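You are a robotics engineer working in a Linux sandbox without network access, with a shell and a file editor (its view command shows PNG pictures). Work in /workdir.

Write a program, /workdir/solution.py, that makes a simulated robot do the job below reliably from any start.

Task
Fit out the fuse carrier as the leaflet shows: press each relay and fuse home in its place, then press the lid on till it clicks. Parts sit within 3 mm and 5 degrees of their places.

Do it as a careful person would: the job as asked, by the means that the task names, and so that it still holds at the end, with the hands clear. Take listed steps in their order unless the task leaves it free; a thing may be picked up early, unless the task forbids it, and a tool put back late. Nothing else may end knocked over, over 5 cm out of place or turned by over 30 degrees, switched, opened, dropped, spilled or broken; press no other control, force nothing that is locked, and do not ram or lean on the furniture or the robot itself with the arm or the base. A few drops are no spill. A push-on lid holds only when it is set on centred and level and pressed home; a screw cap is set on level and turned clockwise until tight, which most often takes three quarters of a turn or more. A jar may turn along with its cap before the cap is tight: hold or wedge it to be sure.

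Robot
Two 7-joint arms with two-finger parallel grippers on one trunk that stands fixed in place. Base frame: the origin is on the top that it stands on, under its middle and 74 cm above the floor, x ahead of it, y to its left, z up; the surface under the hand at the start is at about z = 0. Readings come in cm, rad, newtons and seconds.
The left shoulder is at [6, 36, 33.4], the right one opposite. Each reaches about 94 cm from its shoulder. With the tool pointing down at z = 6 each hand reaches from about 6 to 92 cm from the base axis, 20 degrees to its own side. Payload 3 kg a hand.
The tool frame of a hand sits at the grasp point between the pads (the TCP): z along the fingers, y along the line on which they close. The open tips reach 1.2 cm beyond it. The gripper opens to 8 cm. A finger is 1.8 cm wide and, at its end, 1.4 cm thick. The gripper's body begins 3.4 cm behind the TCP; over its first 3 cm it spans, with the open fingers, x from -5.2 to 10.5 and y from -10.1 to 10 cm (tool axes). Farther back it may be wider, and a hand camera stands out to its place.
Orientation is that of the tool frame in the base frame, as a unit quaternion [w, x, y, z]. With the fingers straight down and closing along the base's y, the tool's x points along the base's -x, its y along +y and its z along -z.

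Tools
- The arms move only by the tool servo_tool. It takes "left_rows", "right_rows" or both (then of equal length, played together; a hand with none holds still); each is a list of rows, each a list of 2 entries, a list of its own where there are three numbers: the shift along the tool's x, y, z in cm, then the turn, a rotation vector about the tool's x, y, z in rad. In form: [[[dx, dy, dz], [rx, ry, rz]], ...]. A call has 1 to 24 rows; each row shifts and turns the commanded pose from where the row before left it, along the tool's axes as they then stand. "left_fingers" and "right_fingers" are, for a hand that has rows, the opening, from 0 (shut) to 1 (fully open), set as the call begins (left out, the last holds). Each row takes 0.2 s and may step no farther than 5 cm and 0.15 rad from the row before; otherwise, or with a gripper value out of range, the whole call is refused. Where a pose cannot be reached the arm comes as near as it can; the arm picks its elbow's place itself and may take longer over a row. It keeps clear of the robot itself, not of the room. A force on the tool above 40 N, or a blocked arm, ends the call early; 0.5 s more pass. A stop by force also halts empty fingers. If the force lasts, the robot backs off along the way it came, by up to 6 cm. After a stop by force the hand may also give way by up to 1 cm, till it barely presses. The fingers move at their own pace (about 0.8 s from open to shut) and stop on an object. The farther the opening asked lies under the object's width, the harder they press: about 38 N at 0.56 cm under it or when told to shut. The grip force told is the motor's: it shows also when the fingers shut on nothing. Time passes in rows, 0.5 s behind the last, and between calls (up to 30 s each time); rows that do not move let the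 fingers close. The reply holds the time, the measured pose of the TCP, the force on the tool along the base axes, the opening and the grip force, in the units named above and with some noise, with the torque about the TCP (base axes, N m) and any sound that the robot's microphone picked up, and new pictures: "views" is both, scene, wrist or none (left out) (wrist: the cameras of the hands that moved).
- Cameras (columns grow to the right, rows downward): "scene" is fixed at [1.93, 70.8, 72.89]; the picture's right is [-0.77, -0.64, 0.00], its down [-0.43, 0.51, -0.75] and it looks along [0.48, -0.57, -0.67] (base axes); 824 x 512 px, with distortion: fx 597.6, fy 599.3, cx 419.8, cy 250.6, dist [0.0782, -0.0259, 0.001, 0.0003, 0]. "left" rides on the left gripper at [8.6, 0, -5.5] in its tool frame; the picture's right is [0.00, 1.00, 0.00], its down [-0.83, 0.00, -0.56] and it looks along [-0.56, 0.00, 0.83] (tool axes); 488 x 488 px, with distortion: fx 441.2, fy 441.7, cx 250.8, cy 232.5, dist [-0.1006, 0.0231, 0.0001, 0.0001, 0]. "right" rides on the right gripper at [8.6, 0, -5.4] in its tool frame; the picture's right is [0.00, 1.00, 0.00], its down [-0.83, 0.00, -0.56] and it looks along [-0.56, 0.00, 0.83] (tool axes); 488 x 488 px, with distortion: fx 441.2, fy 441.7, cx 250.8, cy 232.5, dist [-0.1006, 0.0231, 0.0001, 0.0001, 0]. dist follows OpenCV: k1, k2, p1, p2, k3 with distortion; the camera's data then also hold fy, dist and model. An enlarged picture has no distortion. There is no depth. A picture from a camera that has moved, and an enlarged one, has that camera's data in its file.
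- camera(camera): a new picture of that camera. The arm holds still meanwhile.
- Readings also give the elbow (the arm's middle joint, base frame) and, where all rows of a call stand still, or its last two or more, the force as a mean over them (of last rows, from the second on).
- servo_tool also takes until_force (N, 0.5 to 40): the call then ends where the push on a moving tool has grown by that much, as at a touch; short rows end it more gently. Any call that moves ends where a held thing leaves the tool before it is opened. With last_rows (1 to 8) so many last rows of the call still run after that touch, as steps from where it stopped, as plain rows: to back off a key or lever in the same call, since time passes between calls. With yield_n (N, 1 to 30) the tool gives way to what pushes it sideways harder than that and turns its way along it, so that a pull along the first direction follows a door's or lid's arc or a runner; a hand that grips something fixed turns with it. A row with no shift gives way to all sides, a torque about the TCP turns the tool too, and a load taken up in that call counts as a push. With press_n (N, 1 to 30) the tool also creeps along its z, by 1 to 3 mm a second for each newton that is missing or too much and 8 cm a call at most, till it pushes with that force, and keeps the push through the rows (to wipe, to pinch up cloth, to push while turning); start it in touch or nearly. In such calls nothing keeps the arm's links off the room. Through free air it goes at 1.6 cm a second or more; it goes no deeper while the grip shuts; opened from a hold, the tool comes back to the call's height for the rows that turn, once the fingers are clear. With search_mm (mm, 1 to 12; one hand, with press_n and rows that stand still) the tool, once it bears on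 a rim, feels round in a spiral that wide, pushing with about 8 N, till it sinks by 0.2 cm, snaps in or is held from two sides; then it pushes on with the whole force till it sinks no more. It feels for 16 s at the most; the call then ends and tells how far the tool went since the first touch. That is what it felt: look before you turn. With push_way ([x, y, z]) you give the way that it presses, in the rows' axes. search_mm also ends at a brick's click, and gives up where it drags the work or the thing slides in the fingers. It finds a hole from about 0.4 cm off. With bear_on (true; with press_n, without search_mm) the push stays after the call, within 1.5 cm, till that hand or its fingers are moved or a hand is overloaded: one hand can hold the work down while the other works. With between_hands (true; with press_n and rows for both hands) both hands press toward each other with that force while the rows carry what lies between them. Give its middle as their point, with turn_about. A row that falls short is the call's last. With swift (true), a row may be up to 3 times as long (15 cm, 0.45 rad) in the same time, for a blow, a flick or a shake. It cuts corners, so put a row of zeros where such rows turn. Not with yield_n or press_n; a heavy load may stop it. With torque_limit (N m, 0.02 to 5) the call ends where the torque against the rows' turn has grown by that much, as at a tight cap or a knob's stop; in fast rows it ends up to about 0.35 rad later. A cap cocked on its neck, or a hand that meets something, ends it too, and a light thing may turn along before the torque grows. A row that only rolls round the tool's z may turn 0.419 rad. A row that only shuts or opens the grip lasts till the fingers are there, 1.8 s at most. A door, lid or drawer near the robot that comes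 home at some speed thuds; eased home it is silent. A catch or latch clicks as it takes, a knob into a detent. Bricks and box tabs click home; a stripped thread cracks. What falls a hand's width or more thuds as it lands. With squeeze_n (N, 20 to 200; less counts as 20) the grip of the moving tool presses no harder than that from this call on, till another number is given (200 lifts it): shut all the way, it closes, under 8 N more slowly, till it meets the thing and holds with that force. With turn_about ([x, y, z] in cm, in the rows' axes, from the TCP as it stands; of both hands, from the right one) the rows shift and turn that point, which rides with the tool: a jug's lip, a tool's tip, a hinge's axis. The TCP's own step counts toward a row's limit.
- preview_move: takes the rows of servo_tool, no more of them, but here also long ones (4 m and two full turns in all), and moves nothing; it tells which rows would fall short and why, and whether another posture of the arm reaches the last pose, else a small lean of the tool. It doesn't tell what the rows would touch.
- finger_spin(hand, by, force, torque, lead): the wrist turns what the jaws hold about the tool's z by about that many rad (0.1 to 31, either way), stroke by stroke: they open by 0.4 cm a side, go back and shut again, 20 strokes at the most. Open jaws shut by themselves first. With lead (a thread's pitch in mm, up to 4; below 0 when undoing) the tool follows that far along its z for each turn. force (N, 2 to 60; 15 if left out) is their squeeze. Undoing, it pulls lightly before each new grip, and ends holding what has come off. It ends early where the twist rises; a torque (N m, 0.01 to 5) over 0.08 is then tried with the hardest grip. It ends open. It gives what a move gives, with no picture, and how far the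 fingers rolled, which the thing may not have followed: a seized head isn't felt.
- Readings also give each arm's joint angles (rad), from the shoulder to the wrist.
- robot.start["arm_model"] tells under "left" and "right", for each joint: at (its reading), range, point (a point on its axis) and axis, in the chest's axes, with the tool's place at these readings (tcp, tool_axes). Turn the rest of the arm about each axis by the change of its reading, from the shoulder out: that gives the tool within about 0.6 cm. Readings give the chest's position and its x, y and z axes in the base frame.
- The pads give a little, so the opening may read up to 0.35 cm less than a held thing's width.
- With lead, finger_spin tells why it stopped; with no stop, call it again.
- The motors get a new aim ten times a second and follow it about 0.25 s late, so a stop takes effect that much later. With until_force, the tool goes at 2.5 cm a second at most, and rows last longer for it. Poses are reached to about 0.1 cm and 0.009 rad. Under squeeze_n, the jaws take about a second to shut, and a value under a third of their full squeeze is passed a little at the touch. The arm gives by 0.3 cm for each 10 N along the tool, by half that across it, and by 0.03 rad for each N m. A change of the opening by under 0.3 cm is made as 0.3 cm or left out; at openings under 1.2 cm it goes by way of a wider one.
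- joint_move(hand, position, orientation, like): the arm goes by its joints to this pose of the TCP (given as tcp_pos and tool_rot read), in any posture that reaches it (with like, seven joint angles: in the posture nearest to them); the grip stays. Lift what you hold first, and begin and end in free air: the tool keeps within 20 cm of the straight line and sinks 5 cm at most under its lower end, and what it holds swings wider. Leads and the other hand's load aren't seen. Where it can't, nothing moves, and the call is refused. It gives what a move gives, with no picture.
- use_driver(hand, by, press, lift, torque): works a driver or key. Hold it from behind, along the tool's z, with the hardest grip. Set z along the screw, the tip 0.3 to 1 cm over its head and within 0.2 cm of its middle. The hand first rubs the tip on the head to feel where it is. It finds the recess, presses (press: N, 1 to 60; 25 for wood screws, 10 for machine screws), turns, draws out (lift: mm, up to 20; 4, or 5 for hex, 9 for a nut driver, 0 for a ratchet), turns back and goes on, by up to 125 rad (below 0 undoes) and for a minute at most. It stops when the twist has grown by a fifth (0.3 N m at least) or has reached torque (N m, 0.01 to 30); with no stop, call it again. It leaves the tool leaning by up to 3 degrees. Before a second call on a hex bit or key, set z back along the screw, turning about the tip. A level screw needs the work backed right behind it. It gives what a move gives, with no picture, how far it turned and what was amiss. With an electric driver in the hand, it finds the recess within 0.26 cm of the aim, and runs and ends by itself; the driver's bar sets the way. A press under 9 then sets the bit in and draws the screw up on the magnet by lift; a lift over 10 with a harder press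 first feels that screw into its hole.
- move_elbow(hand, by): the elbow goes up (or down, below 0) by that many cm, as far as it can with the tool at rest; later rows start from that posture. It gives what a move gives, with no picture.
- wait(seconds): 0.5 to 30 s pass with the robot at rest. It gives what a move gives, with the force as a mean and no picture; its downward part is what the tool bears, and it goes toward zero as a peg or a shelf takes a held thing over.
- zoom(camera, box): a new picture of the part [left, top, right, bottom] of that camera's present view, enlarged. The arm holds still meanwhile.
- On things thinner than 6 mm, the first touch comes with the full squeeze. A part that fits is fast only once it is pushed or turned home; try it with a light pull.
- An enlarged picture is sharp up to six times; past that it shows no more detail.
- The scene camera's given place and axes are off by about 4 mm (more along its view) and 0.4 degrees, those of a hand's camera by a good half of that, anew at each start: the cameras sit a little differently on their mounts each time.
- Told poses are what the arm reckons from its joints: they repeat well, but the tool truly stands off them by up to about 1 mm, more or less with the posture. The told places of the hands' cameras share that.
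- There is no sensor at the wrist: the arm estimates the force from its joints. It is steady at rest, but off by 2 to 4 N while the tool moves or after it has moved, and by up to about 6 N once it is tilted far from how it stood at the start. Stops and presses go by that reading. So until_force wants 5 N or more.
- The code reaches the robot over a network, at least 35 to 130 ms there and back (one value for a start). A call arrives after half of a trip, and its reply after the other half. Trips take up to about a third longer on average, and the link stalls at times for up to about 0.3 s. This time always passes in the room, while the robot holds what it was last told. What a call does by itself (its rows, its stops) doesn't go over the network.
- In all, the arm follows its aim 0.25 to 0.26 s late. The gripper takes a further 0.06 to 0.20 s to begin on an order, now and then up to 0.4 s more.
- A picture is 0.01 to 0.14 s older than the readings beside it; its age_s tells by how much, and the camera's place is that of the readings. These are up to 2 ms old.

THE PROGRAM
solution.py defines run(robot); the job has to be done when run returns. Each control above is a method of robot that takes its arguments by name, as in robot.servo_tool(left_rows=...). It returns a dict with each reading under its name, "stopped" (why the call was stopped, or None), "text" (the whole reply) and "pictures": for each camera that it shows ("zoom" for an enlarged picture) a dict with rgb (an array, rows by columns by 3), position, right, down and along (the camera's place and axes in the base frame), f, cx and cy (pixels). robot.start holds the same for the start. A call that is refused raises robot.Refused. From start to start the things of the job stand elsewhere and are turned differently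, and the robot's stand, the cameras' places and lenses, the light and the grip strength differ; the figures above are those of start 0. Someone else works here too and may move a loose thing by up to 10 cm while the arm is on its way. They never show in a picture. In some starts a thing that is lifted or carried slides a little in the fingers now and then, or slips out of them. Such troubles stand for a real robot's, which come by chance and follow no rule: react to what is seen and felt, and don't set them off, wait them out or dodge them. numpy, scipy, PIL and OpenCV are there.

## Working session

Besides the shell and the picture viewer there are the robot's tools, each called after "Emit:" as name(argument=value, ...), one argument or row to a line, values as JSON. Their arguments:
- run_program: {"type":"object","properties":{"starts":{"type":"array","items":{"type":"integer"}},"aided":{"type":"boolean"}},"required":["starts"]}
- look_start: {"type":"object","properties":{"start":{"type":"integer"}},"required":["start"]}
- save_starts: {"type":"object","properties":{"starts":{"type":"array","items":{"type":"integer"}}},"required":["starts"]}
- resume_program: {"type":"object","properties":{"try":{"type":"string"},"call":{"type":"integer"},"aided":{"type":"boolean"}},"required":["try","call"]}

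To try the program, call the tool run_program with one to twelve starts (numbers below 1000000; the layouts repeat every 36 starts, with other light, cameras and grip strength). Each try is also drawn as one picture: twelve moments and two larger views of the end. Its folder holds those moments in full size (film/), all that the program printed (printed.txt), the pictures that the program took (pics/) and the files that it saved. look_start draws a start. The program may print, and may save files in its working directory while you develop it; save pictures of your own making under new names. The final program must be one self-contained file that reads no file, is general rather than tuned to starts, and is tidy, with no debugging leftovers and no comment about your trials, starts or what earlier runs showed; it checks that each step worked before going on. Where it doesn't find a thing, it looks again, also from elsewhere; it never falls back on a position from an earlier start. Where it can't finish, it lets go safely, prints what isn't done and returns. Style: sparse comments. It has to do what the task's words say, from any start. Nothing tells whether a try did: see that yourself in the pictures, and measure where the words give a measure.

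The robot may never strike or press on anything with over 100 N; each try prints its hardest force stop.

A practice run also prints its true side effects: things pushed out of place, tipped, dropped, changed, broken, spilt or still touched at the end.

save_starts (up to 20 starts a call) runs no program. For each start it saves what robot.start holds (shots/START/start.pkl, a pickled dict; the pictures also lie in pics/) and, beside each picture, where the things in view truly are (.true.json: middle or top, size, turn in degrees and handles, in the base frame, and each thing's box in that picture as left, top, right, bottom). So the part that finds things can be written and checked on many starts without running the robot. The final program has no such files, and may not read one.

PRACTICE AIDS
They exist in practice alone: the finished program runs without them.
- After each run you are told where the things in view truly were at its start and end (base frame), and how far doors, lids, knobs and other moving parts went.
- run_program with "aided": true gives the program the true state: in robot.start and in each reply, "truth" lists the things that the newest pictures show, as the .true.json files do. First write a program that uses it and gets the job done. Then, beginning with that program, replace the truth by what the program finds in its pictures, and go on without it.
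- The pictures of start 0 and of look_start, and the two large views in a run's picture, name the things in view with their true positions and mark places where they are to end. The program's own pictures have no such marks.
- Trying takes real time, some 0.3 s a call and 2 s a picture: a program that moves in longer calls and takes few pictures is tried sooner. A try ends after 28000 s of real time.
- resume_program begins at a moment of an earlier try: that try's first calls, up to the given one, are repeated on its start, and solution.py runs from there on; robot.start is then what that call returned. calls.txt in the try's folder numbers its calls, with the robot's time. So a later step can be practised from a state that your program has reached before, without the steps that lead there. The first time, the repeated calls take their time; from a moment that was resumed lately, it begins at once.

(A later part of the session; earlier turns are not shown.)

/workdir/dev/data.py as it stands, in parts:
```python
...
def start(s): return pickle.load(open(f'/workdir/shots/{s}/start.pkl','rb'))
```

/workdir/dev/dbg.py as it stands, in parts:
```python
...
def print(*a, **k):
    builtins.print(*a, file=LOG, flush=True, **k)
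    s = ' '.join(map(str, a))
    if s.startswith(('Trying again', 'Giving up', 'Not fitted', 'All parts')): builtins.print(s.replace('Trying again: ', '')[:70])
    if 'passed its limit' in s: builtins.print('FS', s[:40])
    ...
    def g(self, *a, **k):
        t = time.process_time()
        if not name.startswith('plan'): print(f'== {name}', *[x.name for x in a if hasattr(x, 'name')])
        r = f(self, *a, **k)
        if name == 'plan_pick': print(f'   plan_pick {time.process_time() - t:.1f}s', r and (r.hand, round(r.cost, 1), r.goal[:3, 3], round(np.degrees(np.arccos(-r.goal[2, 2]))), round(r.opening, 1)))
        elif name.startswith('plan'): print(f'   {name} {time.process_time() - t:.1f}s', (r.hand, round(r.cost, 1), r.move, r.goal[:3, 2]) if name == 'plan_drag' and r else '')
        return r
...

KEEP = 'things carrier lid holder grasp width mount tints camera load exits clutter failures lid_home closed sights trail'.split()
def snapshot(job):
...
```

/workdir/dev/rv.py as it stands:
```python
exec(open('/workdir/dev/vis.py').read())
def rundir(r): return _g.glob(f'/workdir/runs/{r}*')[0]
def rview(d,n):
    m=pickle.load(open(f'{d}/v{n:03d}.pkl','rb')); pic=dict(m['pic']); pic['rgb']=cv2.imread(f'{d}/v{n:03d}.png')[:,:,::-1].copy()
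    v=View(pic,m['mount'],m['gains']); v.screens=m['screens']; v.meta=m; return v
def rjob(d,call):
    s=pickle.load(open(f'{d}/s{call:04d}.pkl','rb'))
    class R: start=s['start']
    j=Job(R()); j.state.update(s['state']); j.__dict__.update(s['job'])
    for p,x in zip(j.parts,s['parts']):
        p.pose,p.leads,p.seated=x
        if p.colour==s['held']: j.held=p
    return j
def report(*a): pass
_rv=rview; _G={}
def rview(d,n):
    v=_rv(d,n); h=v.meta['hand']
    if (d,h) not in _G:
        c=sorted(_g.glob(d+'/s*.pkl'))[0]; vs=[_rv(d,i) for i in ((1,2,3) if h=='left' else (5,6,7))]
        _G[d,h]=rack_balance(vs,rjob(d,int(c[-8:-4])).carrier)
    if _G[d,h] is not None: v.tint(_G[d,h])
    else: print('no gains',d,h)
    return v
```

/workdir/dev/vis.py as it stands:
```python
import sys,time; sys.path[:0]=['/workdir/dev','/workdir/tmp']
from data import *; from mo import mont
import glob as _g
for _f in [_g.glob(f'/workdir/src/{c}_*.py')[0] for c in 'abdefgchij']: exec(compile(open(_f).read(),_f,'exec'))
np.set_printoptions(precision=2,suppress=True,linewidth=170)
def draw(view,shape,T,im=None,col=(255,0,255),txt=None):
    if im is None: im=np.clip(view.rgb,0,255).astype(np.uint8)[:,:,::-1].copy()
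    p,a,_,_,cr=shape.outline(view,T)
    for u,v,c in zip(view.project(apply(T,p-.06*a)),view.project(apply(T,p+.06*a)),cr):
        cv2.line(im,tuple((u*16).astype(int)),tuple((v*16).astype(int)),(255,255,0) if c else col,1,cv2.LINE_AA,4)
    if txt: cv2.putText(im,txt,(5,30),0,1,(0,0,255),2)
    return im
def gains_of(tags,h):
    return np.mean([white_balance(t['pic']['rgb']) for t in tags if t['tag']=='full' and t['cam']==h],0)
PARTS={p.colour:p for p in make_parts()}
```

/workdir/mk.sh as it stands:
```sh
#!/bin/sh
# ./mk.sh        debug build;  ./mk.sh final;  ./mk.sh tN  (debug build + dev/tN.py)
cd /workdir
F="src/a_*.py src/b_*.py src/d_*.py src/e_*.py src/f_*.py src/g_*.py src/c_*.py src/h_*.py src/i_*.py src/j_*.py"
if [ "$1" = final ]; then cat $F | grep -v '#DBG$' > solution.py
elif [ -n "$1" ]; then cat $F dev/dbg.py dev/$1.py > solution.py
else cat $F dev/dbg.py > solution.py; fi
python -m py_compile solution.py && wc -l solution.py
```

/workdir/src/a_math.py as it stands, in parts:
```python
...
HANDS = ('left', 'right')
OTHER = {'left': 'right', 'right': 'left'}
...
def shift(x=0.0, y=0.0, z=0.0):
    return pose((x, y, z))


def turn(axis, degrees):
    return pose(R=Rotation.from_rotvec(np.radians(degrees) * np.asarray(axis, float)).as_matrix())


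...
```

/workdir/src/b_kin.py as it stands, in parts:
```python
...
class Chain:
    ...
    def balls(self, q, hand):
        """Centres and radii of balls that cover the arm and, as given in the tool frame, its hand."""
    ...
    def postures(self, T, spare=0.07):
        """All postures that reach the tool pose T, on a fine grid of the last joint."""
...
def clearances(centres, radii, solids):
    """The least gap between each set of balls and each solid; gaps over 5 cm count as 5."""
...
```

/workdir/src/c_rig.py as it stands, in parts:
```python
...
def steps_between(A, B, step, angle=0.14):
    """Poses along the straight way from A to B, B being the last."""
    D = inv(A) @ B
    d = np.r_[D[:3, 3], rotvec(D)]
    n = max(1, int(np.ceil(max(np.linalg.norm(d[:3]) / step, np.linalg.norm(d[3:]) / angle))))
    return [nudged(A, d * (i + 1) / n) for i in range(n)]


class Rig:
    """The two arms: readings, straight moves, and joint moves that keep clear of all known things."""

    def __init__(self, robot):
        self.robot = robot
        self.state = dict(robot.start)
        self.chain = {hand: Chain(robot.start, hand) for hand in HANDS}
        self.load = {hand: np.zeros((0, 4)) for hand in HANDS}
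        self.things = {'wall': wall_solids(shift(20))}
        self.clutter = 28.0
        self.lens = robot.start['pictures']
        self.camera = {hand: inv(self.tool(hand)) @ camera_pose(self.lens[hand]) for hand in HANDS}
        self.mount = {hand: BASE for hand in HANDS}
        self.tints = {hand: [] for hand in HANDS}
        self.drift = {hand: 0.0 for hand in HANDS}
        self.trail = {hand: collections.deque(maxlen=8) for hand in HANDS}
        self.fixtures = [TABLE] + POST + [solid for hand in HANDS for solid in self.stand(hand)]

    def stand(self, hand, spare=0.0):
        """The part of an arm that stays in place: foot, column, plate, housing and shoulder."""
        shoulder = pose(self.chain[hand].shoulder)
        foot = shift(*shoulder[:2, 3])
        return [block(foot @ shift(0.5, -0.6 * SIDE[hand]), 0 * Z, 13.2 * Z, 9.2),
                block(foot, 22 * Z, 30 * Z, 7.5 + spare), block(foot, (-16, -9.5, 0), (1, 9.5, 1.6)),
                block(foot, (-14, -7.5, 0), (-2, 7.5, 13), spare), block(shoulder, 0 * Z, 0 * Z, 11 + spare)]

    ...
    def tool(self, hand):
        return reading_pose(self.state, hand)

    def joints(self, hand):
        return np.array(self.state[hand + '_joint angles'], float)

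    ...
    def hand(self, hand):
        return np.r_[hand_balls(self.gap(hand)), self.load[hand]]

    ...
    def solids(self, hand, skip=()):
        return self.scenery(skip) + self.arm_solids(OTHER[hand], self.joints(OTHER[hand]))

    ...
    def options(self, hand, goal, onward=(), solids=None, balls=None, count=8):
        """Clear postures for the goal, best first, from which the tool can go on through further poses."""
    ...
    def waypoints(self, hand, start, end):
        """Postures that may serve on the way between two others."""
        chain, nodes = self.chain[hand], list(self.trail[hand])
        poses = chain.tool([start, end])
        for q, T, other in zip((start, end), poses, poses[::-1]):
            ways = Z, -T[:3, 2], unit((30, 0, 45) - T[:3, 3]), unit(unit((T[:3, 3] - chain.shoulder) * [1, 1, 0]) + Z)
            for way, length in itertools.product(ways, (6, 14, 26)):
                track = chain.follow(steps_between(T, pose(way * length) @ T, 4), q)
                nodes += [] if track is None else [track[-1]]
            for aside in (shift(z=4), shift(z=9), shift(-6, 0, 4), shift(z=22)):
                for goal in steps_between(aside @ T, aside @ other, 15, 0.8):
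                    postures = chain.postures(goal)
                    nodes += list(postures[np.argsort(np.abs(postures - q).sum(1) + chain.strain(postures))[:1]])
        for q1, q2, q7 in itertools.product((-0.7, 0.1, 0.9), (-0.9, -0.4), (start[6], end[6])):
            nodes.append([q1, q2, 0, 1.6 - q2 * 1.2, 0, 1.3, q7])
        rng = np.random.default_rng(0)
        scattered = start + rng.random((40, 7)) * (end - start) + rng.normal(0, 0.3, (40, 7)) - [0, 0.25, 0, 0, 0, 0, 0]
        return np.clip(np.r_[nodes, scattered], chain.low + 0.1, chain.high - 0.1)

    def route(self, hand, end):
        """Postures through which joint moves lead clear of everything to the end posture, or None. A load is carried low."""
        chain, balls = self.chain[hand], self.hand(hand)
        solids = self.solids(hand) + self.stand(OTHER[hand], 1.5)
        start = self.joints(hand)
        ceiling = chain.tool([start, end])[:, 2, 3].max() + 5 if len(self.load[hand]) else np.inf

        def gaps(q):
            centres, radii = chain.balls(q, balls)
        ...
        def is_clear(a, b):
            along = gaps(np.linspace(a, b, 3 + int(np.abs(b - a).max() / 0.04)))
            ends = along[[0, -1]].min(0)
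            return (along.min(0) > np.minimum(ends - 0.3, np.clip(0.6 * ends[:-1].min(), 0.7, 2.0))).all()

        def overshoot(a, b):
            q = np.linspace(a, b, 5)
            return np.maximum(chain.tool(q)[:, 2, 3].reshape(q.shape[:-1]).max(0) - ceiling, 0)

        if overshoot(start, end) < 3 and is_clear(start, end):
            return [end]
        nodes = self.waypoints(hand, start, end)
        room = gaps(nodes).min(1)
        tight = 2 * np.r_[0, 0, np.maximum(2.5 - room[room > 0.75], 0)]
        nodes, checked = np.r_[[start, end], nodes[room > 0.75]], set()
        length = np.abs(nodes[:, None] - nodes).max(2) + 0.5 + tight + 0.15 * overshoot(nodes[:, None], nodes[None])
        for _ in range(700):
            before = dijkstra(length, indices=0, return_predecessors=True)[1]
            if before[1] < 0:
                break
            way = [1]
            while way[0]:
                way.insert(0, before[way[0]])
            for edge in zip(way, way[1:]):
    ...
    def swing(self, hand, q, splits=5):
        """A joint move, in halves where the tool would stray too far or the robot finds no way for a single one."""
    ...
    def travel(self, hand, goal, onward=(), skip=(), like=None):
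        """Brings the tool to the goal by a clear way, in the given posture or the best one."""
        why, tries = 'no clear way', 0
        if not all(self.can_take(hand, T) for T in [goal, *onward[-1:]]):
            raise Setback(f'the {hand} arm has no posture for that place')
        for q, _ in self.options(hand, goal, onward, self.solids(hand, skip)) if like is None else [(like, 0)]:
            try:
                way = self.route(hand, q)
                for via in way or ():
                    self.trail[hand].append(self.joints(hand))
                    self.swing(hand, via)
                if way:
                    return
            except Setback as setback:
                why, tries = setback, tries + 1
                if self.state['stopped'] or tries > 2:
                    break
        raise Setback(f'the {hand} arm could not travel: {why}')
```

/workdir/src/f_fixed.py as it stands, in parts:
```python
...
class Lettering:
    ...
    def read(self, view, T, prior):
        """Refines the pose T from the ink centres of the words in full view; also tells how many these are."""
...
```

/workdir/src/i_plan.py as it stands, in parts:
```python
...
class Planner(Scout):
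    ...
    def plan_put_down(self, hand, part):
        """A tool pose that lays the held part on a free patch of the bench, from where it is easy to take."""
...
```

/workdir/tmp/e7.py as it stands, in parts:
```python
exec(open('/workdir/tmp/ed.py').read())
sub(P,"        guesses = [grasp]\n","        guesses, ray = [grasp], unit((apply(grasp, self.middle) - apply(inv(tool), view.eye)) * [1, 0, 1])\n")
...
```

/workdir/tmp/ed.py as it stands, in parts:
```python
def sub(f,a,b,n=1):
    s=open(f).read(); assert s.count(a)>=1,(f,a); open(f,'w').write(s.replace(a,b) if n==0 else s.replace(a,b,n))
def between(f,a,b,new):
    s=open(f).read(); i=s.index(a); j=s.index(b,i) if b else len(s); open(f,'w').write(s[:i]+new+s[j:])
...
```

```bash
cd /workdir && export OMP_NUM_THREADS=1 && grep -n " jo " runs/031_start33/log.txt | sed -n 1,30p | cut -c1-100; cat > tmp/l5.py <<'E'
exec(open('/workdir/dev/rv.py').read())
np.set_printoptions(precision=2,suppress=True,linewidth=160)
j=rjob('/workdir/runs/031_start33',82); h=j.holder; part=j.held
ch=j.chain[h]; S=j.solids(h); balls=j.hand(h)
names=['table']+['post']*3+['standL']*5+['standR']*5+[n for n,s in j.things.items() for _ in s]
names+=['other']*(len(S)-len(names)); S2=S+j.stand(OTHER[h],1.5); names+=['standO']*5+['clutter']
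def gaps(q):
    c,r=ch.balls(q,balls); return np.c_[clearances(c,r,S2),(c[...,2]-r).min(1)-j.clutter]
st=j.joints(h)
print(ch.low,ch.high)
for c in (30,49,50,66): print(c, rjob('/workdir/runs/031_start33',c).joints(h))
for d in np.linspace(0,-1.8,10):
    q=st+[d,0,0,0,0,0,0]; g=gaps(q)[0]; print(q, ch.tool(q)[0,:3,3], [(names[i],round(float(g[i]),2)) for i in np.argsort(g)[:3]])
E
python tmp/l5.py
```

```text
4:  [6] jo r  [42.36, -47.52, 59.18] F [2.3, 0.2, -0.5] g 6.39  
5:  [8] jo r  [32.78, -69.73, 34.33] F [2.6, -0.9, 0.4] g 6.39  
6:  [10] jo l  [41.98, 6.06, 39.1] F [0.1, 1.0, 1.4] g 6.39  
8:  [14] jo l  [24.0, 20.11, 39.09] F [1.6, -1.0, 1.4] g 0.0  
9:  [16] jo l  [39.0, 39.15, 39.08] F [1.5, -1.4, 2.5] g 0.0  
10:  [20] jo l  [32.8, 69.75, 34.29] F [2.4, -1.5, 0.9] g 0.0  
11:  [24] jo r  [34.42, -28.57, 66.92] F [1.5, 1.7, 0.0] g 6.39  
12:  [26] jo r  [41.99, -6.09, 39.26] F [2.6, -1.7, -1.0] g 6.39  
14:  [30] jo r  [23.99, -20.09, 39.3] F [2.1, 0.2, -0.6] g 0.0  
15:  [32] jo r  [39.05, -39.08, 39.26] F [1.3, -1.3, 1.3] g 0.0  
18:  [44] jo r  [32.78, -69.79, 34.29] F [2.3, -0.3, 1.5] g 0.0  
19:  [49] jo l  [13.94, 38.09, 48.15] F [1.5, 0.5, 0.3] g 0.0  
20:  [52] jo l  [-16.55, 11.43, 44.06] F [-0.4, 0.9, 0.7] g 0.0  
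21:  [54] jo l  [1.38, 16.91, 20.78] F [-4.2, 1.2, 0.5] g 0.0  
26:  [62] jo l  [-12.35, 16.12, 19.08] F [-1.4, 1.6, 0.2] g 4.39  
27:  [63] jo l  [3.31, 19.58, 9.67] F [-6.7, 2.5, -1.3] g 4.39  
39:  [76] jo l  [-12.19, 20.34, 18.7] F [-3.5, 1.3, -1.8] g 0.0  
40:  [78] jo l  [1.74, 17.08, 20.7] F [-4.2, 2.1, 0.5] g 0.0  
46:  [92] jo l  [-17.24, 20.42, 19.32] F [-1.8, -0.1, 1.5] g 4.35  
47:  [93] jo l  [-2.8, 23.48, 9.25] F [-5.3, 1.5, -0.7] g 4.35  
[-2.86 -1.73 -2.86  0.1  -2.86 -0.58 -3.65] [2.86 1.73 2.86 3.04 2.86 3.12 2.08]
30 [-1.88  0.    0.98  2.   -0.    1.7   0.  ]
49 [ 1.46 -0.12  0.51  2.98 -0.19  0.98 -0.49]
50 [ 1.46 -0.12  0.51  2.98 -0.19  0.98 -0.48]
66 [ 1.59  0.03  0.5   2.89  0.06  1.1  -0.09]
[ 1.59  0.03  0.5   2.89  0.06  1.1  -0.09] [-2.74 23.42  9.21] [('clutter', 0.18), ('standL', 0.8), ('standL', 1.67)]
[ 1.39  0.03  0.5   2.89  0.06  1.1  -0.09] [-0.06 21.94  9.21] [('post', -2.74), ('clutter', 0.18), ('standL', 1.52)]
[ 1.19  0.03  0.5   2.89  0.06  1.1  -0.09] [ 2.85 21.01  9.21] [('post', -3.16), ('clutter', 0.18), ('standL', 1.39)]
[ 0.99  0.03  0.5   2.89  0.06  1.1  -0.09] [ 5.9  20.69  9.21] [('clutter', 0.18), ('standL', 1.27), ('post', 1.98)]
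[ 0.79  0.03  0.5   2.89  0.06  1.1  -0.09] [ 8.94 20.97  9.21] [('clutter', 0.18), ('standL', 1.19), ('post', 3.55)]
[ 0.59  0.03  0.5   2.89  0.06  1.1  -0.09] [11.87 21.86  9.21] [('clutter', 0.18), ('standL', 1.13), ('standL', 4.55)]
[ 0.39  0.03  0.5   2.89  0.06  1.1  -0.09] [14.57 23.31  9.21] [('clutter', 0.18), ('standL', 1.1), ('racks', 4.52)]
[ 0.19  0.03  0.5   2.89  0.06  1.1  -0.09] [16.92 25.26  9.21] [('clutter', 0.18), ('standL', 1.1), ('racks', 3.59)]
[-0.01  0.03  0.5   2.89  0.06  1.1  -0.09] [18.84 27.64  9.21] [('clutter', 0.18), ('standL', 1.14), ('racks', 3.8)]
[-0.21  0.03  0.5   2.89  0.06  1.1  -0.09] [20.24 30.36  9.21] [('clutter', 0.18), ('standL', 1.21), ('standL', 4.55)]
```

```bash
cd /workdir && cat tmp/ed.py && export OMP_NUM_THREADS=1 && cat > tmp/e90.py <<'E'
exec(open('/workdir/tmp/ed.py').read())
sub(C,"""        self.trail = {hand: collections.deque(maxlen=8) for hand in HANDS}
""","")
sub(C,"chain, nodes = self.chain[hand], list(self.trail[hand])","chain, nodes = self.chain[hand], []")
sub(C,"""                    self.trail[hand].append(self.joints(hand))
""","")
sub(C,'''class Rig:
''','''def wander(start, end, aims, may_step):
    """Postures that join two others, found by short steps from both of them toward the aims in turn."""
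    trees = [[start]], [[end]]
    for aim in aims:
        ways = []
        for tree in trees:
            way = tree[np.abs([way[-1] - aim for way in tree]).max(1).argmin()]
            for q in np.linspace(way[-1], aim, 2 + int(np.abs(aim - way[-1]).max() / 0.35))[1:]:
                if not may_step(way[-1], q):
                    break
                way = way + [q]
                tree.append(way)
            ways.append(way)
            aim = way[-1]
        if np.allclose(ways[0][-1], ways[1][-1]):
            return ways[0] + ways[1]
        trees = trees[::-1]
    return []


class Rig:
''')
sub(C,'''    def route(self, hand, end):''','''    def route(self, hand, end, thorough):''')
sub(C,'''        nodes = self.waypoints(hand, start, end)
''','''        nodes = self.waypoints(hand, start, end)
        if thorough:
            aims = np.clip(scattered(start, end, 500, 0.6), chain.low + 0.1, chain.high - 0.1)
            nodes = np.array([*nodes, *wander(start, end, aims, lambda a, b: gaps(b).min() > 1.5 and is_clear(a, b))])
''')
sub(C,'''        rng = np.random.default_rng(0)
        scattered = start + rng.random((40, 7)) * (end - start) + rng.normal(0, 0.3, (40, 7)) - [0, 0.25, 0, 0, 0, 0, 0]
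        return np.clip(np.r_[nodes, scattered], chain.low + 0.1, chain.high - 0.1)
''','''        return np.clip(np.r_[nodes, scattered(start, end, 40, 0.3)], chain.low + 0.1, chain.high - 0.1)
''')
sub(C,'''def wander(''','''def scattered(start, end, count, spread):
    """Random postures about the way between two others, a little more upright."""
    rng = np.random.default_rng(0)
    return start + rng.random((count, 7)) * (end - start) + rng.normal(0, spread, (count, 7)) - [0, 0.25, 0, 0, 0, 0, 0]


def wander(''')
sub(C,'''        for q, _ in self.options(hand, goal, onward, self.solids(hand, skip)) if like is None else [(like, 0)]:
            try:
                way = self.route(hand, q)
''','''        postures = [q for q, _ in self.options(hand, goal, onward, self.solids(hand, skip))] if like is None else [like]
        for q, thorough in [(q, False) for q in postures] + [(q, True) for q in postures[:2]]:
            try:
                way = self.route(hand, q, thorough)
''')
E
python tmp/e90.py && sed -i "s/ sights trail'/ sights'/" dev/dbg.py && ./mk.sh && cat > tmp/l6.py <<'E'
exec(open('/workdir/dev/rv.py').read())
import time
np.set_printoptions(precision=2,suppress=True,linewidth=160)
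j=rjob('/workdir/runs/031_start33',82); h=j.holder; part=j.held
goal=j.plan_put_down(h,part); above=shift(z=7)@goal
ch=j.chain[h]
opts=list(j.options(h,above,steps_between(above,goal,3),j.solids(h)))
for end,_ in opts[:4]:
    t=time.time(); r=j.route(h,end,True); print(round(time.time()-t,1),r and np.c_[ch.tool(r)[:,:3,3],r])
E
python tmp/l6.py
```

```text
def sub(f,a,b,n=1):
    s=open(f).read(); assert s.count(a)>=1,(f,a); open(f,'w').write(s.replace(a,b) if n==0 else s.replace(a,b,n))
def between(f,a,b,new):
    s=open(f).read(); i=s.index(a); j=s.index(b,i) if b else len(s); open(f,'w').write(s[:i]+new+s[j:])
A,B,C,D,P,F,G,S,I,J=['/workdir/src/'+n+'.py' for n in 'a_math b_kin c_rig d_vision e_parts f_fixed g_grips h_scout i_plan j_job'.split()]
2358 solution.py
5.9 [[-7.81 28.81 64.1   2.4  -1.59 -0.22  2.6   0.61  1.37  0.38]
 [37.24 31.5  19.35  0.77 -0.16 -0.98  2.64  0.54  1.26  0.54]
 [39.7  42.19 10.64  0.26  0.36 -0.67  2.4   0.68  1.37  0.12]]
5.9 None
6.0 [[-15.51  22.6   48.36   2.76  -1.57  -0.11   2.94  -0.22   1.02  -0.2 ]
 [ 24.01  27.03  16.03  -0.18  -0.32   0.29   2.94   0.54   1.27   0.38]
 [ 39.7   42.19  10.64  -0.87   0.3    0.43   2.43   0.4    1.21   0.36]]
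5.3 [[-24.28  22.91  32.91   2.29  -0.83   0.46   2.76   0.27   1.08   0.45]
 [ -4.22  10.29  46.35   2.    -1.07  -0.43   2.7    0.5    1.37  -0.21]
 [ 34.    25.15  18.08   1.22  -0.44  -1.39   2.79   0.56   1.06   0.08]
 [ 39.7   42.19  10.64   0.78   0.76  -1.2    2.36   0.96   1.69  -0.12]]
```

```bash
cd /workdir && export OMP_NUM_THREADS=1 && cat > tmp/l6.py <<'E'
exec(open('/workdir/dev/rv.py').read())
import time,sys
np.set_printoptions(precision=2,suppress=True,linewidth=160)
j=rjob('/workdir/runs/031_start33',82); h=j.holder; part=j.held
goal=j.plan_put_down(h,part); above=shift(z=7)@goal
ch=j.chain[h]
opts=list(j.options(h,above,steps_between(above,goal,3),j.solids(h)))
_s=scattered
for n,sp in ((1500,0.45),(1500,0.7)):
  scattered=lambda a,b,c,s: _s(a,b,c,s) if c<100 else _s(a,b,n,sp)
  for end,_ in opts[:5]:
    t=time.time(); r=j.route(h,end,True); print(n,sp,round(time.time()-t,1),r and np.c_[ch.tool(r)[:,:3,3],r][:-1])
j.state[h+'_joint angles']=[1.46,-0.12,0.51,2.98,-0.19,0.98,-0.49]
for end,_ in opts[:3]:
    t=time.time(); r=j.route(h,end,False); print(round(time.time()-t,1),r and np.c_[ch.tool(r)[:,:3,3],r][:-1])
E
python tmp/l6.py
```

```text
1500 0.45 7.3 None
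1500 0.45 7.3 [[-22.38  13.6   17.84   2.    -0.2    0.49   2.68   0.1    0.85  -0.01]
 [-12.3   14.42  37.96   1.48  -1.16   0.56   2.71   0.56   1.49  -0.74]
 [ 32.13  32.61  20.99   0.26  -0.55  -0.35   2.91   0.17   1.06  -0.37]]
1500 0.45 8.7 None
1500 0.45 7.0 None
1500 0.45 8.5 None
1500 0.7 5.5 None
1500 0.7 6.0 None
1500 0.7 6.8 None
1500 0.7 6.3 None
1500 0.7 9.9 None
0.4 None
0.8 None
0.9 None
```

```bash
cd /workdir && export OMP_NUM_THREADS=1 && cat >> tmp/l5.py <<'E'
print()
for q2,q4,q6 in ((-0.4,2.9,1.0),(-0.7,2.9,1.0),(-0.9,2.68,1.3),(-1.1,2.7,1.3),(-1.3,2.7,1.3),(-0.9,2.8,1.4),(-0.9,2.5,1.6),(-0.6,2.8,1.3)):
  for q7 in (-0.1,1.4):
    q=np.array([[a,q2,0,q4,0,q6,q7] for a in np.linspace(0.3,2.7,50)]); g=gaps(q).min(0); print(q2,q4,q6,q7, ch.tool(q)[-10,:3,3], [(names[i],round(float(g[i]),2)) for i in np.argsort(g)[:3]])
E
python tmp/l5.py | tail -16
```

```text
-0.4 2.9 1.0 -0.1 [-10.43  16.04  17.41] [('post', -4.01), ('table', 5.0), ('post', 5.0)]
-0.4 2.9 1.0 1.4 [-10.43  16.04  17.41] [('post', -4.01), ('table', 5.0), ('post', 5.0)]
-0.7 2.9 1.0 -0.1 [-12.7   13.28  25.77] [('post', -0.45), ('standL', 5.0), ('post', 5.0)]
-0.7 2.9 1.0 1.4 [-12.7   13.28  25.77] [('post', -3.75), ('standL', 5.0), ('post', 5.0)]
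-0.9 2.68 1.3 -0.1 [-12.87  13.07  39.47] [('post', 0.4), ('standL', 5.0), ('post', 5.0)]
-0.9 2.68 1.3 1.4 [-12.87  13.07  39.47] [('post', -3.83), ('standL', 5.0), ('post', 5.0)]
-1.1 2.7 1.3 -0.1 [-11.6   14.62  44.21] [('post', 3.59), ('standL', 5.0), ('post', 5.0)]
-1.1 2.7 1.3 1.4 [-11.6   14.62  44.21] [('post', -1.23), ('standL', 5.0), ('post', 5.0)]
-1.3 2.7 1.3 -0.1 [-9.88 16.7  49.5 ] [('standL', 5.0), ('table', 5.0), ('post', 5.0)]
-1.3 2.7 1.3 1.4 [-9.88 16.7  49.5 ] [('post', 3.04), ('standL', 5.0), ('post', 5.0)]
-0.9 2.8 1.4 -0.1 [-9.76 16.85 33.06] [('post', 2.03), ('standL', 5.0), ('post', 5.0)]
-0.9 2.8 1.4 1.4 [-9.76 16.85 33.06] [('post', -1.08), ('standL', 4.95), ('post', 5.0)]
-0.9 2.5 1.6 -0.1 [-10.88  15.49  45.44] [('post', 2.95), ('standL', 5.0), ('post', 5.0)]
-0.9 2.5 1.6 1.4 [-10.88  15.49  45.44] [('post', -1.69), ('standL', 5.0), ('post', 5.0)]
-0.6 2.8 1.3 -0.1 [-10.42  16.05  25.73] [('post', -3.91), ('table', 5.0), ('post', 5.0)]
-0.6 2.8 1.3 1.4 [-10.42  16.05  25.73] [('post', -3.91), ('table', 5.0), ('post', 5.0)]
```

```bash
cd /workdir && export OMP_NUM_THREADS=1 && cat > tmp/l7.py <<'E'
exec(open('/workdir/tmp/l5.py').read().split('print(ch.low')[0])
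R=[]
for q2,q4,q6,q7 in itertools.product((-0.3,-0.6,-0.9,-1.2),(2.5,2.7,2.9),(0.3,0.7,1.1,1.5,1.9,2.3),(0,)):
    q=np.array([[a,q2,0,q4,0,q6,q7] for a in np.linspace(0.5,2.5,40)]); g=gaps(q).min(0); T=ch.tool(q)[20]
    if g.min()>1.5: print(q2,q4,q6,q7, T[:3,3], T[:3,2],[(names[i],round(float(g[i]),2)) for i in np.argsort(g)[:1]])
E
python tmp/l7.py
```

```text
-0.9 2.5 1.5 0 [ 7.29  7.39 46.3 ] [ 0.   -0.04 -1.  ] [('post', 1.53)]
-0.9 2.5 1.9 0 [ 6.9  16.05 44.15] [-0.02  0.35 -0.94] [('post', 2.53)]
-0.9 2.7 1.5 0 [ 7.13 10.97 36.98] [-0.01  0.16 -0.99] [('post', 1.88)]
-0.9 2.7 1.9 0 [ 6.73 19.89 36.59] [-0.02  0.53 -0.85] [('standL', 1.57)]
-1.2 2.5 0.3 0 [ 7.32  6.76 78.94] [ 0.05 -1.   -0.03] [('post', 2.09)]
-1.2 2.5 1.1 0 [ 7.3   7.24 61.43] [ 0.03 -0.67 -0.74] [('post', 2.98)]
-1.2 2.5 1.5 0 [ 7.06 12.48 54.2 ] [ 0.02 -0.33 -0.94] [('standL', 5.0)]
-1.2 2.5 1.9 0 [ 6.72 20.12 49.57] [-0.    0.06 -1.  ] [('standL', 5.0)]
-1.2 2.7 1.1 0 [ 7.33  6.57 50.27] [ 0.02 -0.51 -0.86] [('post', 2.27)]
-1.2 2.7 1.5 0 [ 7.03 13.14 44.22] [ 0.01 -0.14 -0.99] [('standL', 5.0)]
-1.2 2.7 1.9 0 [ 6.65 21.55 41.21] [-0.01  0.26 -0.97] [('standL', 1.57)]
-1.2 2.9 1.1 0 [ 7.26  8.13 39.21] [ 0.02 -0.33 -0.94] [('post', 3.73)]
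```

```bash
cd /workdir && export OMP_NUM_THREADS=1 && cat > tmp/e91.py <<'E'
exec(open('/workdir/tmp/ed.py').read())
between(C,"def scattered(","class Rig:","")
sub(C,"""        self.fixtures = [""","""        self.trail = {hand: collections.deque(maxlen=16) for hand in HANDS}
        self.fixtures = [""")
sub(C,"chain, nodes = self.chain[hand], []","chain, nodes = self.chain[hand], list(self.trail[hand])")
sub(C,'''    def route(self, hand, end, thorough):''','''    def route(self, hand, end):''')
between(C,"        if thorough:\n","        room = gaps(nodes)","")
between(C,"        for q1, q2, q7 in itertools.product((-0.7","    def route(",'''        folds = (-0.4, 0, 2.1, 0, 1.3), (-0.9, 0, 2.7, 0, 1.3), (-1.2, 0, 2.7, 0, 1.5)
        nodes += [[q1, *fold, q7] for q1, fold, q7 in itertools.product((-0.7, 0.1, 0.9, 2.3), folds, (start[6], end[6]))]
        rng = np.random.default_rng(0)
        scattered = start + rng.random((40, 7)) * (end - start) + rng.normal(0, 0.3, (40, 7)) - [0, 0.25, 0, 0, 0, 0, 0]
        return np.clip(np.r_[nodes, scattered], chain.low + 0.1, chain.high - 0.1)

''')
between(C,"        postures = [q for q, _ in self.options(hand, goal, onward","                if way:",'''        for q, _ in self.options(hand, goal, onward, self.solids(hand, skip)) if like is None else [(like, 0)]:
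            try:
                way = self.route(hand, q)
                for via in way or ():
                    self.trail[hand].append(self.joints(hand))
                    self.swing(hand, via)
''')
E
python tmp/e91.py && sed -i "s/ sights'/ sights trail'/" dev/dbg.py && ./mk.sh && cat > tmp/l6.py <<'E'
exec(open('/workdir/dev/rv.py').read())
import time,sys
np.set_printoptions(precision=2,suppress=True,linewidth=160)
j=rjob('/workdir/runs/031_start33',82); h=j.holder; part=j.held
goal=j.plan_put_down(h,part); above=shift(z=7)@goal
ch=j.chain[h]
opts=list(j.options(h,above,steps_between(above,goal,3),j.solids(h)))
for k in range(2):
  for end,_ in opts[:4]:
    t=time.time(); r=j.route(h,end); print(round(time.time()-t,1),r and np.c_[ch.tool(r)[:,:3,3],r][:-1])
  j.state[h+'_joint angles']=[1.46,-0.12,0.51,2.98,-0.19,0.98,-0.49]
E
python tmp/l6.py
```

```text
2332 solution.py
2.1 [[-9.25 18.94 44.22  2.3  -1.2   0.    2.7   0.    1.5   0.12]
 [28.55 65.84 16.49  0.56 -0.2  -1.48  2.53 -0.26  1.04 -0.27]]
2.5 [[-9.25 18.94 44.22  2.3  -1.2   0.    2.7   0.    1.5  -0.09]
 [33.7  42.19 14.64 -0.52  0.05  0.03  2.6   0.44  1.31  0.26]]
2.9 [[-9.25 18.94 44.22  2.3  -1.2   0.    2.7   0.    1.5  -0.09]
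 [24.01 27.03 16.03 -0.18 -0.32  0.29  2.94  0.54  1.27  0.38]]
1.8 [[-9.25 18.94 44.22  2.3  -1.2   0.    2.7   0.    1.5  -0.12]
 [25.71 30.57 17.42  0.83 -0.34 -1.34  2.91  0.48  1.32 -0.38]]
0.4 None
1.3 [[-9.25 18.94 44.22  2.3  -1.2   0.    2.7   0.    1.5   0.24]
 [20.71 20.15 18.57  0.32 -0.37  0.02  2.94  0.61  1.32  0.05]]
1.2 [[-9.25 18.94 44.22  2.3  -1.2   0.    2.7   0.    1.5   0.36]
 [24.45 28.19 16.23 -0.2  -0.35  0.29  2.94  0.49  1.26  0.09]]
1.2 [[-2.86 19.55 13.63  1.88 -0.2   0.28  2.89 -0.04  1.17 -0.44]
 [-9.25 18.94 44.22  2.3  -1.2   0.    2.7   0.    1.5  -0.12]
 [25.48 30.97 17.42  0.76 -0.43 -1.34  2.94  0.41  1.27 -0.77]]
```

```bash
cd /workdir && cat src/d_vision.py src/g_grips.py
```

```text
# ---------------------------------------------------------------- pictures

WOOD, RACK_GREY = np.array([[1.21, 1.0, 0.75], [0.987, 1.0, 0.982]])
# hue, its tolerance, and the saturation from which a pixel counts
HUES = {'red': (1, 8, 0.33), 'orange': (18.5, 6, 0.44), 'yellow': (46.5, 7, 0.52), 'green': (133, 28, 0.27),
        'blue': (222, 11, 0.37), 'brass': (44, 12, 0.45), 'wood': (32.5, 6, 0.25)}


def ramp(x, zero, one):
    return np.clip((x - zero) / (one - zero), 0, 1)


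def white_balance(rgb):
    """Channel gains that give the bench its usual colour."""
    pixels = rgb.reshape(-1, 3)[::5].astype(float) + 1
    r, g, b = pixels.T
    bench = pixels[(r > 1.06 * g) & (g > 1.1 * b) & (r > 50) & (r < 245)]
    return WOOD / np.median(bench / bench[:, 1:2], 0) if len(bench) > 3000 else None


def camera_pose(picture):
    axes = np.c_[picture['right'], picture['down'], picture['along']]
    return pose(picture['position'], Rotation.from_matrix(axes).as_matrix())


class View:
    """A picture without distortion, the pose of its camera (x right, y down, z along), and what may block its sight."""

    def __init__(self, picture, mount=BASE, gains=1.0):
        self.pose = camera_pose(picture) @ mount
        self.screens = []
        self.f, self.centre = picture['f'], np.array([picture['cx'], picture['cy']])
        self.raw = cv2.GaussianBlur(picture['rgb'].astype(np.float32), (0, 0), 0.8)
        self.size = np.array(self.raw.shape[1::-1])
        self.tint(gains)

    def tint(self, gains):
        self.rgb, self.maps = (self.raw * gains).astype(np.float32), {}

    @property
    def eye(self):
        return self.pose[:3, 3]

    def project(self, points):
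        local = apply(inv(self.pose), points)
        return self.f * local[..., :2] / np.maximum(local[..., 2:], 0.1) + self.centre

    def inside(self, pixels, border=1):
        return ((pixels > border) & (pixels < self.size - 1 - border)).all(-1)

    def covers(self, solid):
        """Whether some of the solid may be in the picture."""
        T, half, radius = solid
        local, size = apply(inv(self.pose), inv(T)[:3, 3]), np.linalg.norm(half) + radius
        axis = unit(np.r_[self.size / 2 - self.centre, self.f])
        depth = local @ axis
        return depth > -size and np.linalg.norm(local - depth * axis) < 1.3 * size + 0.71 * self.size[0] / self.f * max(depth, 0)

    def shows(self, points, border=1):
        return self.inside(self.project(points), border) & ~hidden(points, self.eye, self.screens)

    def at_height(self, pixels, z):
        flat_rays = (np.asarray(pixels, float) - self.centre) / self.f
        rays = flat_rays @ self.pose[:3, :2].T + self.pose[:3, 2]
        return self.eye + rays * ((z - self.eye[2]) / np.minimum(rays[..., 2], -0.05))[..., None]

    def scale(self, point):
        """Pixels per cm at that point."""
        return self.f / np.linalg.norm(point - self.eye)

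    @staticmethod
    def sample(image, pixels):
        grid = np.asarray(pixels, np.float32)
        found = cv2.remap(image, grid.reshape(-1, grid.shape[-2], 2), None, cv2.INTER_LINEAR,
                          borderMode=cv2.BORDER_REPLICATE)
        return found.reshape(grid.shape[:-1] + image.shape[2:])

    def brightness(self):
        """How bright the bench is in this picture."""
        bench = self.rgb[..., 0][self.likeness('wood') > 0.7]
        return np.percentile(bench, 60) if len(bench) > 5000 else 140.0

    def blueness(self):
        r, g, b = cv2.split(cv2.GaussianBlur(self.rgb + 2, (0, 0), 1.3))
        return (b - r) / g

    def strange(self):
        """Which pixels show neither the bench nor a known thing."""
        pixels = np.stack(np.meshgrid(*(np.arange(1, n, 3) for n in self.size)), -1)
        free = ~hidden(self.at_height(pixels, 0.1), self.eye, self.screens)
        return (self.likeness('wood') < 0.3) & (cv2.resize(free.astype(np.uint8), self.rgb.shape[1::-1]) > 0)

    def patches(self, mask, width, area):
        """Centres of the mask's patches that are at least that wide and large (in cm) and no larger than a relay, the largest first."""
        scale = self.scale(self.at_height(self.size / 2, 1.5))
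        mask = cv2.morphologyEx(mask.astype(np.uint8), cv2.MORPH_CLOSE, np.ones((1 + 2 * int(scale * 0.1),) * 2))
        mask = cv2.morphologyEx(mask, cv2.MORPH_OPEN, cv2.getStructuringElement(cv2.MORPH_ELLIPSE, (max(3, int(scale * width) | 1),) * 2))
        _, _, stats, centres = cv2.connectedComponentsWithStats(mask)
        areas = [stat[4] / self.scale(self.at_height(centre, 1.5)) ** 2 for stat, centre in zip(stats[1:], centres[1:])]
        return [centres[1 + i] for i in np.argsort(areas)[::-1] if area < areas[i] < 24]

    def likeness(self, material):
        """For each pixel, from 0 to 1, how well it fits the material."""
        if material not in self.maps:
            hue, saturation, value = cv2.split(cv2.cvtColor(self.rgb + 2, cv2.COLOR_RGB2HSV))
            if material in HUES:
                middle, width, least = HUES[material]
                fit = (ramp(np.abs((hue - middle + 180) % 360 - 180), 1.5 * width, 0.6 * width)
                       * ramp(saturation, least - 0.07, least + 0.07) * ramp(value, 15, 30))
            elif material == 'black':
                fit = ramp(value, 90, 55) * ramp(saturation, 0.45, 0.3)
            elif material == 'grey':
                value *= 140 / self.brightness()
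                fit = ramp(saturation, 0.27, 0.17) * np.interp(value, (32, 55, 100, 195, 240), (0, 0.5, 1, 1, 0.3))
                blueness = self.blueness()
                fit *= (1 - 0.85 * ramp(value, 100, 135) * ramp(np.abs(blueness + 0.005), 0.05, 0.025)) * ramp(blueness, 0.17, 0.12)
            elif material == 'paper':
                fit = ramp(saturation, 0.28, 0.2) * ramp(value, 80, 110) * ramp(self.rgb[..., 0] - self.rgb[..., 2], 0, 5)
            else:
                fit = ramp(saturation, 0.33, 0.22) * ramp(value, 70, 105)
            self.maps[material] = fit.astype(np.float32)
        return self.maps[material]


def hidden(points, eye, solids):
    """Which points the solids screen from the eye."""
    screened = np.zeros(points.shape[:-1], bool)
    for T, half, radius in solids:
        start = apply(T, points)
        step = 1 / (apply(T, eye) - start + 1e-9)
        a, b = (-half - 0.75 * radius - start) * step, (half + 0.75 * radius - start) * step
        screened |= np.maximum(largest(np.minimum(a, b)), 0) < np.minimum(-largest(-np.maximum(a, b)), 1)
    return screened


def find_mount(view, tool, gap):
    """How far the camera sits off its told place, from the seams between the black pads and the white fingers."""
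    seam = np.r_[np.linspace((0.88, 0.925, 0.8), (0.88, 0.925, -0.2), 12),
                 np.linspace((0.5, 0.76, -0.55), (-0.6, 0.76, -0.55), 12)] + Y * gap / 2
    local = apply(inv(view.pose) @ tool, np.r_[seam, seam * [1, -1, 1]])
    outward, white = np.sign(local[:, :1]) * [1, 0], ramp(view.rgb.min(2), 50, 150)
    best = np.zeros(3)
    for span, reach in ((0.9, 7), (0.24, 3), (0.09, 1.5)):
        guesses = best + np.array(list(itertools.product(np.linspace(-span, span, 13), repeat=3)))
        moved = local - guesses[:, None]
        pixels = view.f * moved[..., :2] / moved[..., 2:] + view.centre
        contrast = (view.sample(white, pixels + reach * outward) - view.sample(white, pixels - reach * outward)).mean(1)
        best = guesses[contrast > 0.97 * contrast.max()].mean(0)
    return best


# ---------------------------------------------------------------- fitting shapes to pictures

def spaced(a, b, pitch):
    n = max(1, int(np.linalg.norm(np.subtract(b, a)) / pitch))
    return np.linspace(a, b, 2 * n + 1)[1::2]


class Shape:
    """Rounded boxes and flat plates, kept as samples of their edges and faces."""

    def __init__(self, boxes, plates=(), pitch=0.2):
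        self.solids, edges, faces = [], [], []
        for material, low, high, radius in boxes:
            middle, half = np.add(low, high) / 2, np.subtract(high, low) / 2
            for i, j, k in ((0, 1, 2), (1, 2, 0), (2, 0, 1)):
                along, u, v = BASE[i, :3], BASE[j, :3], BASE[k, :3]
                for n, m in itertools.product((u, -u), (v, -v)):
                    centre, reach = middle + (n + m) * (half - radius), along * (half[i] - radius)
                    edges += [(p, along, n, m, n + m, radius, material) for p in spaced(centre - reach, centre + reach, pitch)]
                spots = [a + b for a in spaced(-u * half, u * half, 2 * pitch) for b in spaced(-v * half, v * half, 2 * pitch)]
                faces += [(middle + n * half + p, n * 4 * half[j] * half[k] / len(spots), material)
                          for n in (along, -along) for p in spots]
            self.solids.append(block(BASE, middle - half + 0.3 * radius + 0.02, middle + half - 0.3 * radius - 0.02))
        for material, corners, radius in plates:
            corners = np.array(corners, float)
            middle, area = corners.mean(0), np.cross(corners, np.roll(corners, -1, 0)).sum(0) / 2
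            for a, b in zip(corners, np.roll(corners, -1, 0)):
                out = unit(np.cross(b - a, area))
                edges += [(p - radius * out, unit(b - a), area, -area, out, radius, material) for p in spaced(a, b, pitch)]
            faces += [((middle + p) / 2 + 0.01 * unit(n), n / len(corners), material) for n in (area, -area) for p in corners]
            half = np.maximum(np.ptp(corners, axis=0) / 2 - 0.12, 0)
            self.solids.append(block(BASE, middle - half - 0.002, middle + half + 0.002))
        self.edges = [np.array(column) for column in zip(*edges)]
        self.faces = [np.array(column) for column in zip(*faces)]

    def score(self, view, poses):
        """For each pose, the visible area in cm2 that has the right colour less the rest, and all visible area."""
        points, areas, materials = self.faces
        R, t = poses[:, :3, :3], poses[:, None, :3, 3]
        eyes = (view.eye - t) @ R
        world = points @ R.swapaxes(1, 2) + t
        pixels = view.project(world)
        sight = eyes - points
        weight = np.maximum((sight * areas).sum(-1), 0) / np.linalg.norm(sight, axis=-1) ** 3
        weight *= np.median((eyes ** 2).sum(-1)) * view.inside(pixels)
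        weight *= ~hidden(np.broadcast_to(points, sight.shape), eyes, self.solids) & ~hidden(world, view.eye, view.screens)
        fit = np.zeros(weight.shape)
        for material in set(materials):
            fit[:, materials == material] = view.sample(view.likeness(material), pixels[:, materials == material])
        return (weight * (2 * fit - 1)).sum(1), weight.sum(1)

    def outline(self, view, T):
        """The visible edge samples: points, outward directions, materials, and which are creases."""
        points, along, n, m, out, radius, materials = self.edges
        eye = apply(inv(T), view.eye)
        sight = eye - points
        facing = ((n * sight).sum(1) > 0).astype(int) + ((m * sight).sum(1) > 0)
        side = unit(np.cross(along, sight))
        side *= np.sign((side * out).sum(1) + 1e-9)[:, None]
        points = points + radius[:, None] * np.where(facing[:, None] == 2, unit(out), side)
        keep = (facing > 0) & ~hidden(points, eye, self.solids)
        keep &= view.shows(apply(T, points + 0.05 * side), 4)
        return points[keep], along[keep], side[keep], materials[keep], facing[keep] == 2

    def sweep(self, view, T, shifts):
        """For each shift of the pose T, how well its outline parts the right colours from the rest."""
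        points, _, side, materials, crease = self.outline(view, T)
        total = np.zeros(len(shifts))
        for material in set(materials[~crease]):
            some = (materials == material) & ~crease
            for inset in (0.05, 0.13, -0.05, -0.13):
                pixels = view.project(apply(T, points[some] - inset * side[some]) + shifts[:, None])
                total += np.sign(inset) * view.sample(view.likeness(material), pixels).sum(1)
        return total / (2 * (~crease).sum() + 20)

    def matches(self, view, T, reach):
        """For visible edge samples: points, picture normals, where the edge is found, and how clearly."""
        points, along, side, materials, crease = self.outline(view, T)
        if not len(points):
            return points, np.zeros((0, 2)), np.zeros((0, 2)), np.zeros(0)
        pixels = view.project(apply(T, points))
        tangent = unit(view.project(apply(T, points + 0.01 * along)) - pixels)
        normal = tangent[:, ::-1] * [1, -1]
        normal *= np.sign(((view.project(apply(T, points + 0.01 * side)) - pixels) * normal).sum(1))[:, None]
        scale = view.scale(T[:3, 3])
        step = max(scale * min(reach / 8, 0.025), 0.7)
        n = int(reach * scale / step) + 7
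        offsets = np.arange(-n, n + 1) * step
        grid = (pixels[:, None, None] + offsets[:, None] * normal[:, None, None]
                + np.linspace(-0.06, 0.06, 5)[:, None, None] * scale * tangent[:, None, None])
        colour = np.sqrt(view.sample(view.rgb, grid).mean(1) + 10)
        slope = np.linalg.norm(colour[:, 7:-5] - colour[:, 5:-7], axis=-1)
        fit = np.zeros(colour.shape[:2])
        for material in set(materials):
            fit[materials == material] = view.sample(view.likeness(material), grid[materials == material]).mean(1)
        fit = (fit[:, :-2] + fit[:, 1:-1] + fit[:, 2:]) / 3
        inner, outer = fit[:, 1:-9], fit[:, 9:-1]
        typical = np.where(crease[:, None], 0.6 * inner * outer, (0.1 + 0.9 * inner) * (1 - 0.65 * outer))
        response = np.tanh(slope / 1.2) * typical * np.exp(-0.5 * (offsets[6:-6] / (reach * scale)) ** 2)
        response[:, 1:-1] *= (slope[:, 1:-1] >= slope[:, :-2]) & (slope[:, 1:-1] >= slope[:, 2:])
        best = response[:, 1:-1].argmax(1) + 1
        a, b, c = (slope[np.arange(len(best)), best + i] for i in (-1, 0, 1))
        found = offsets[6 + best] + step * np.clip(0.5 * (a - c) / np.minimum(a - 2 * b + c, -1e-6), -1, 1)
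        return points, normal, pixels + found[:, None] * normal, response[np.arange(len(best)), best]

    def fit(self, views, T, prior, reaches=(0.5, 0.35, 0.25, 0.15, 0.1, 0.07)):
        """Moves the pose T onto the edges in the views; prior(T) gives further residuals in sigmas."""
        support = 0.0
        for reach in reaches:
            found = [self.matches(view, T, reach) for view in views]
            clarity = np.concatenate([f[3] for f in found])

            def misses(pose_):
                return np.concatenate([((view.project(apply(pose_, points)) - target) * normal).sum(1) / view.scale(T[:3, 3])
                                       for view, (points, normal, target, _) in zip(views, found)])

            for _ in range(3):
                miss, belief = misses(T), prior(T)
                weight = np.sqrt(clarity / (1 + (3 * miss / reach) ** 2) ** 2) / (0.6 * reach)
                trials = [nudged(T, d) for d in np.eye(6) * 1e-4]
                J = np.array([np.r_[weight * (misses(trial) - miss), prior(trial) - belief] for trial in trials]).T / 1e-4
                T = nudged(T, -np.linalg.solve(J.T @ J + np.diag([1, 1, 1, 9, 9, 9]), J.T @ np.r_[weight * miss, belief]))
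            support = (clarity * np.exp(-0.5 * (misses(T) / 0.04) ** 2)).sum() / max(len(clarity), 20)
        return T, support


def near(reference, cm, degrees):
    """A prior that holds a pose near the reference, with sigmas along and about the reference's axes."""
    sigmas = np.r_[np.broadcast_to(cm, 3), np.radians(np.broadcast_to(degrees, 3))]
    back = inv(reference)

    def prior(T):
        D = back @ T
        return np.r_[D[:3, 3], cv2.Rodrigues(D[:3, :3])[0].ravel()] / sigmas
    return prior


# ---------------------------------------------------------------- grips

PAD = np.array([(x, 0, z) for x in np.linspace(-0.8, 0.8, 9) for z in np.linspace(-0.45, 1.15, 9)])
Grip = collections.namedtuple('Grip', 'cost pose width opening')


def pad_area(part, grips, axis):
    """For tool poses in the part's frame, the smaller of the areas on which the two pads meet its body."""
    areas = []
    for side in (-1, 1):
        off = np.abs(moved(grips, PAD + side * part.half[axis] * Y) - Z * part.height / 2)
        areas.append((ramp(off[..., 1 - axis] - part.half[1 - axis], 0.05, -0.15)
                      * ramp(off[..., 2] - part.height / 2, 0.05, -0.15)).sum(1) * 0.04)
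    return np.minimum(*areas)


def pick_grips(part):
    """Ways to take the loose part: costs, tool poses in its frame, widths and openings, as arrays."""
    T, found = part.pose, []
    heights = apply(T, part.corners)[:, 2]
    levels = np.arange(heights.min() + 0.2, heights.max() - 0.3, 0.33)
    angles = np.array(list(itertools.product((-20, -15, -10, -5, 0, 10, 20, 30, 40, 50), (0, -8, 8, -17, 17), (0, -12, 12))))
    turns = np.array([turn(Y, pitch) @ turn(X, lean) @ turn(Z, skew) @ shift(z=-0.8) for pitch, lean, skew in angles])
    for axis, side in itertools.product(np.flatnonzero(np.abs(T[2, :2]) < 0.7), (1, -1)):
        close, width = side * BASE[axis, :3], 2 * part.half[axis]
        down = min((s * way for way in (BASE[1 - axis, :3], Z) for s in (1, -1)), key=lambda way: T[2, :3] @ way)
        square = pose(part.middle, np.c_[np.cross(close, down), close, down])
        for along, level in itertools.product((0, -0.35, 0.35, -0.7, 0.7, -1.05, 1.05), levels):
            poses = square @ shift(along) @ turns
            lowest = moved(T @ poses, hand_balls(width + 1)[:64, :3])[..., 2].min(1)
            poses[:, :3, 3] += (level - lowest)[:, None] * T[2, :3]
            area = pad_area(part, poses, axis)
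            cost = (1.2 / (area + 0.01) + np.abs(angles) @ [0.012, 0.07, 0.06] + 0.2 * abs(along)
                    + 0.4 * (level < 0.3) + 3 * np.maximum(poses[:, :3, 2] @ T[2, :3] + 0.75, 0))
            found += [(cost[area > 0.3] + extra, poses[area > 0.3], np.tile((width, width + spare), ((area > 0.3).sum(), 1)))
                      for spare, extra in ((1.6, 0), (1.0, 0.4), (0.6, 1.2))]
    return [np.concatenate(column) for column in zip(*found)]


def seat_grips(part):
    """Ways to hold the part from above for pressing it in, the best first."""
    grips = []
    for yaw, height, pitch, along in itertools.product((0, 90, 180, 270), (-0.4, -0.1, 0.2), (0, -12, 12, -24, 24), (0, -0.4, 0.4)):
        axis = int(yaw % 180 == 0)
        T = hand_down((0, 0, part.height + height - 0.8), yaw, pitch) @ shift(along, 0, -0.8)
        cost = 2.5 / (pad_area(part, T[None], axis)[0] + 0.01) + 0.06 * abs(pitch) + abs(along)
        grips += [Grip(cost + extra, T, 2 * part.half[axis], 2 * part.half[axis] + spare) for spare, extra in ((1.3, 0), (0.8, 0.3))]
    return sorted(grips, key=lambda grip: grip.cost)


def hands_apart(giver, giver_gap, takers, taker_gap):
    """The least gap between the giving hand and each taking hand that comes in along its own axis."""
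    poses = np.asarray(takers)[:, None] @ np.array([shift(z=-d) for d in (0, 0.8, 1.6, 3)])
    balls, solids = hand_balls(taker_gap), hand_solids(giver, giver_gap)
    return hand_clearance(poses, balls, solids).min(1)
```

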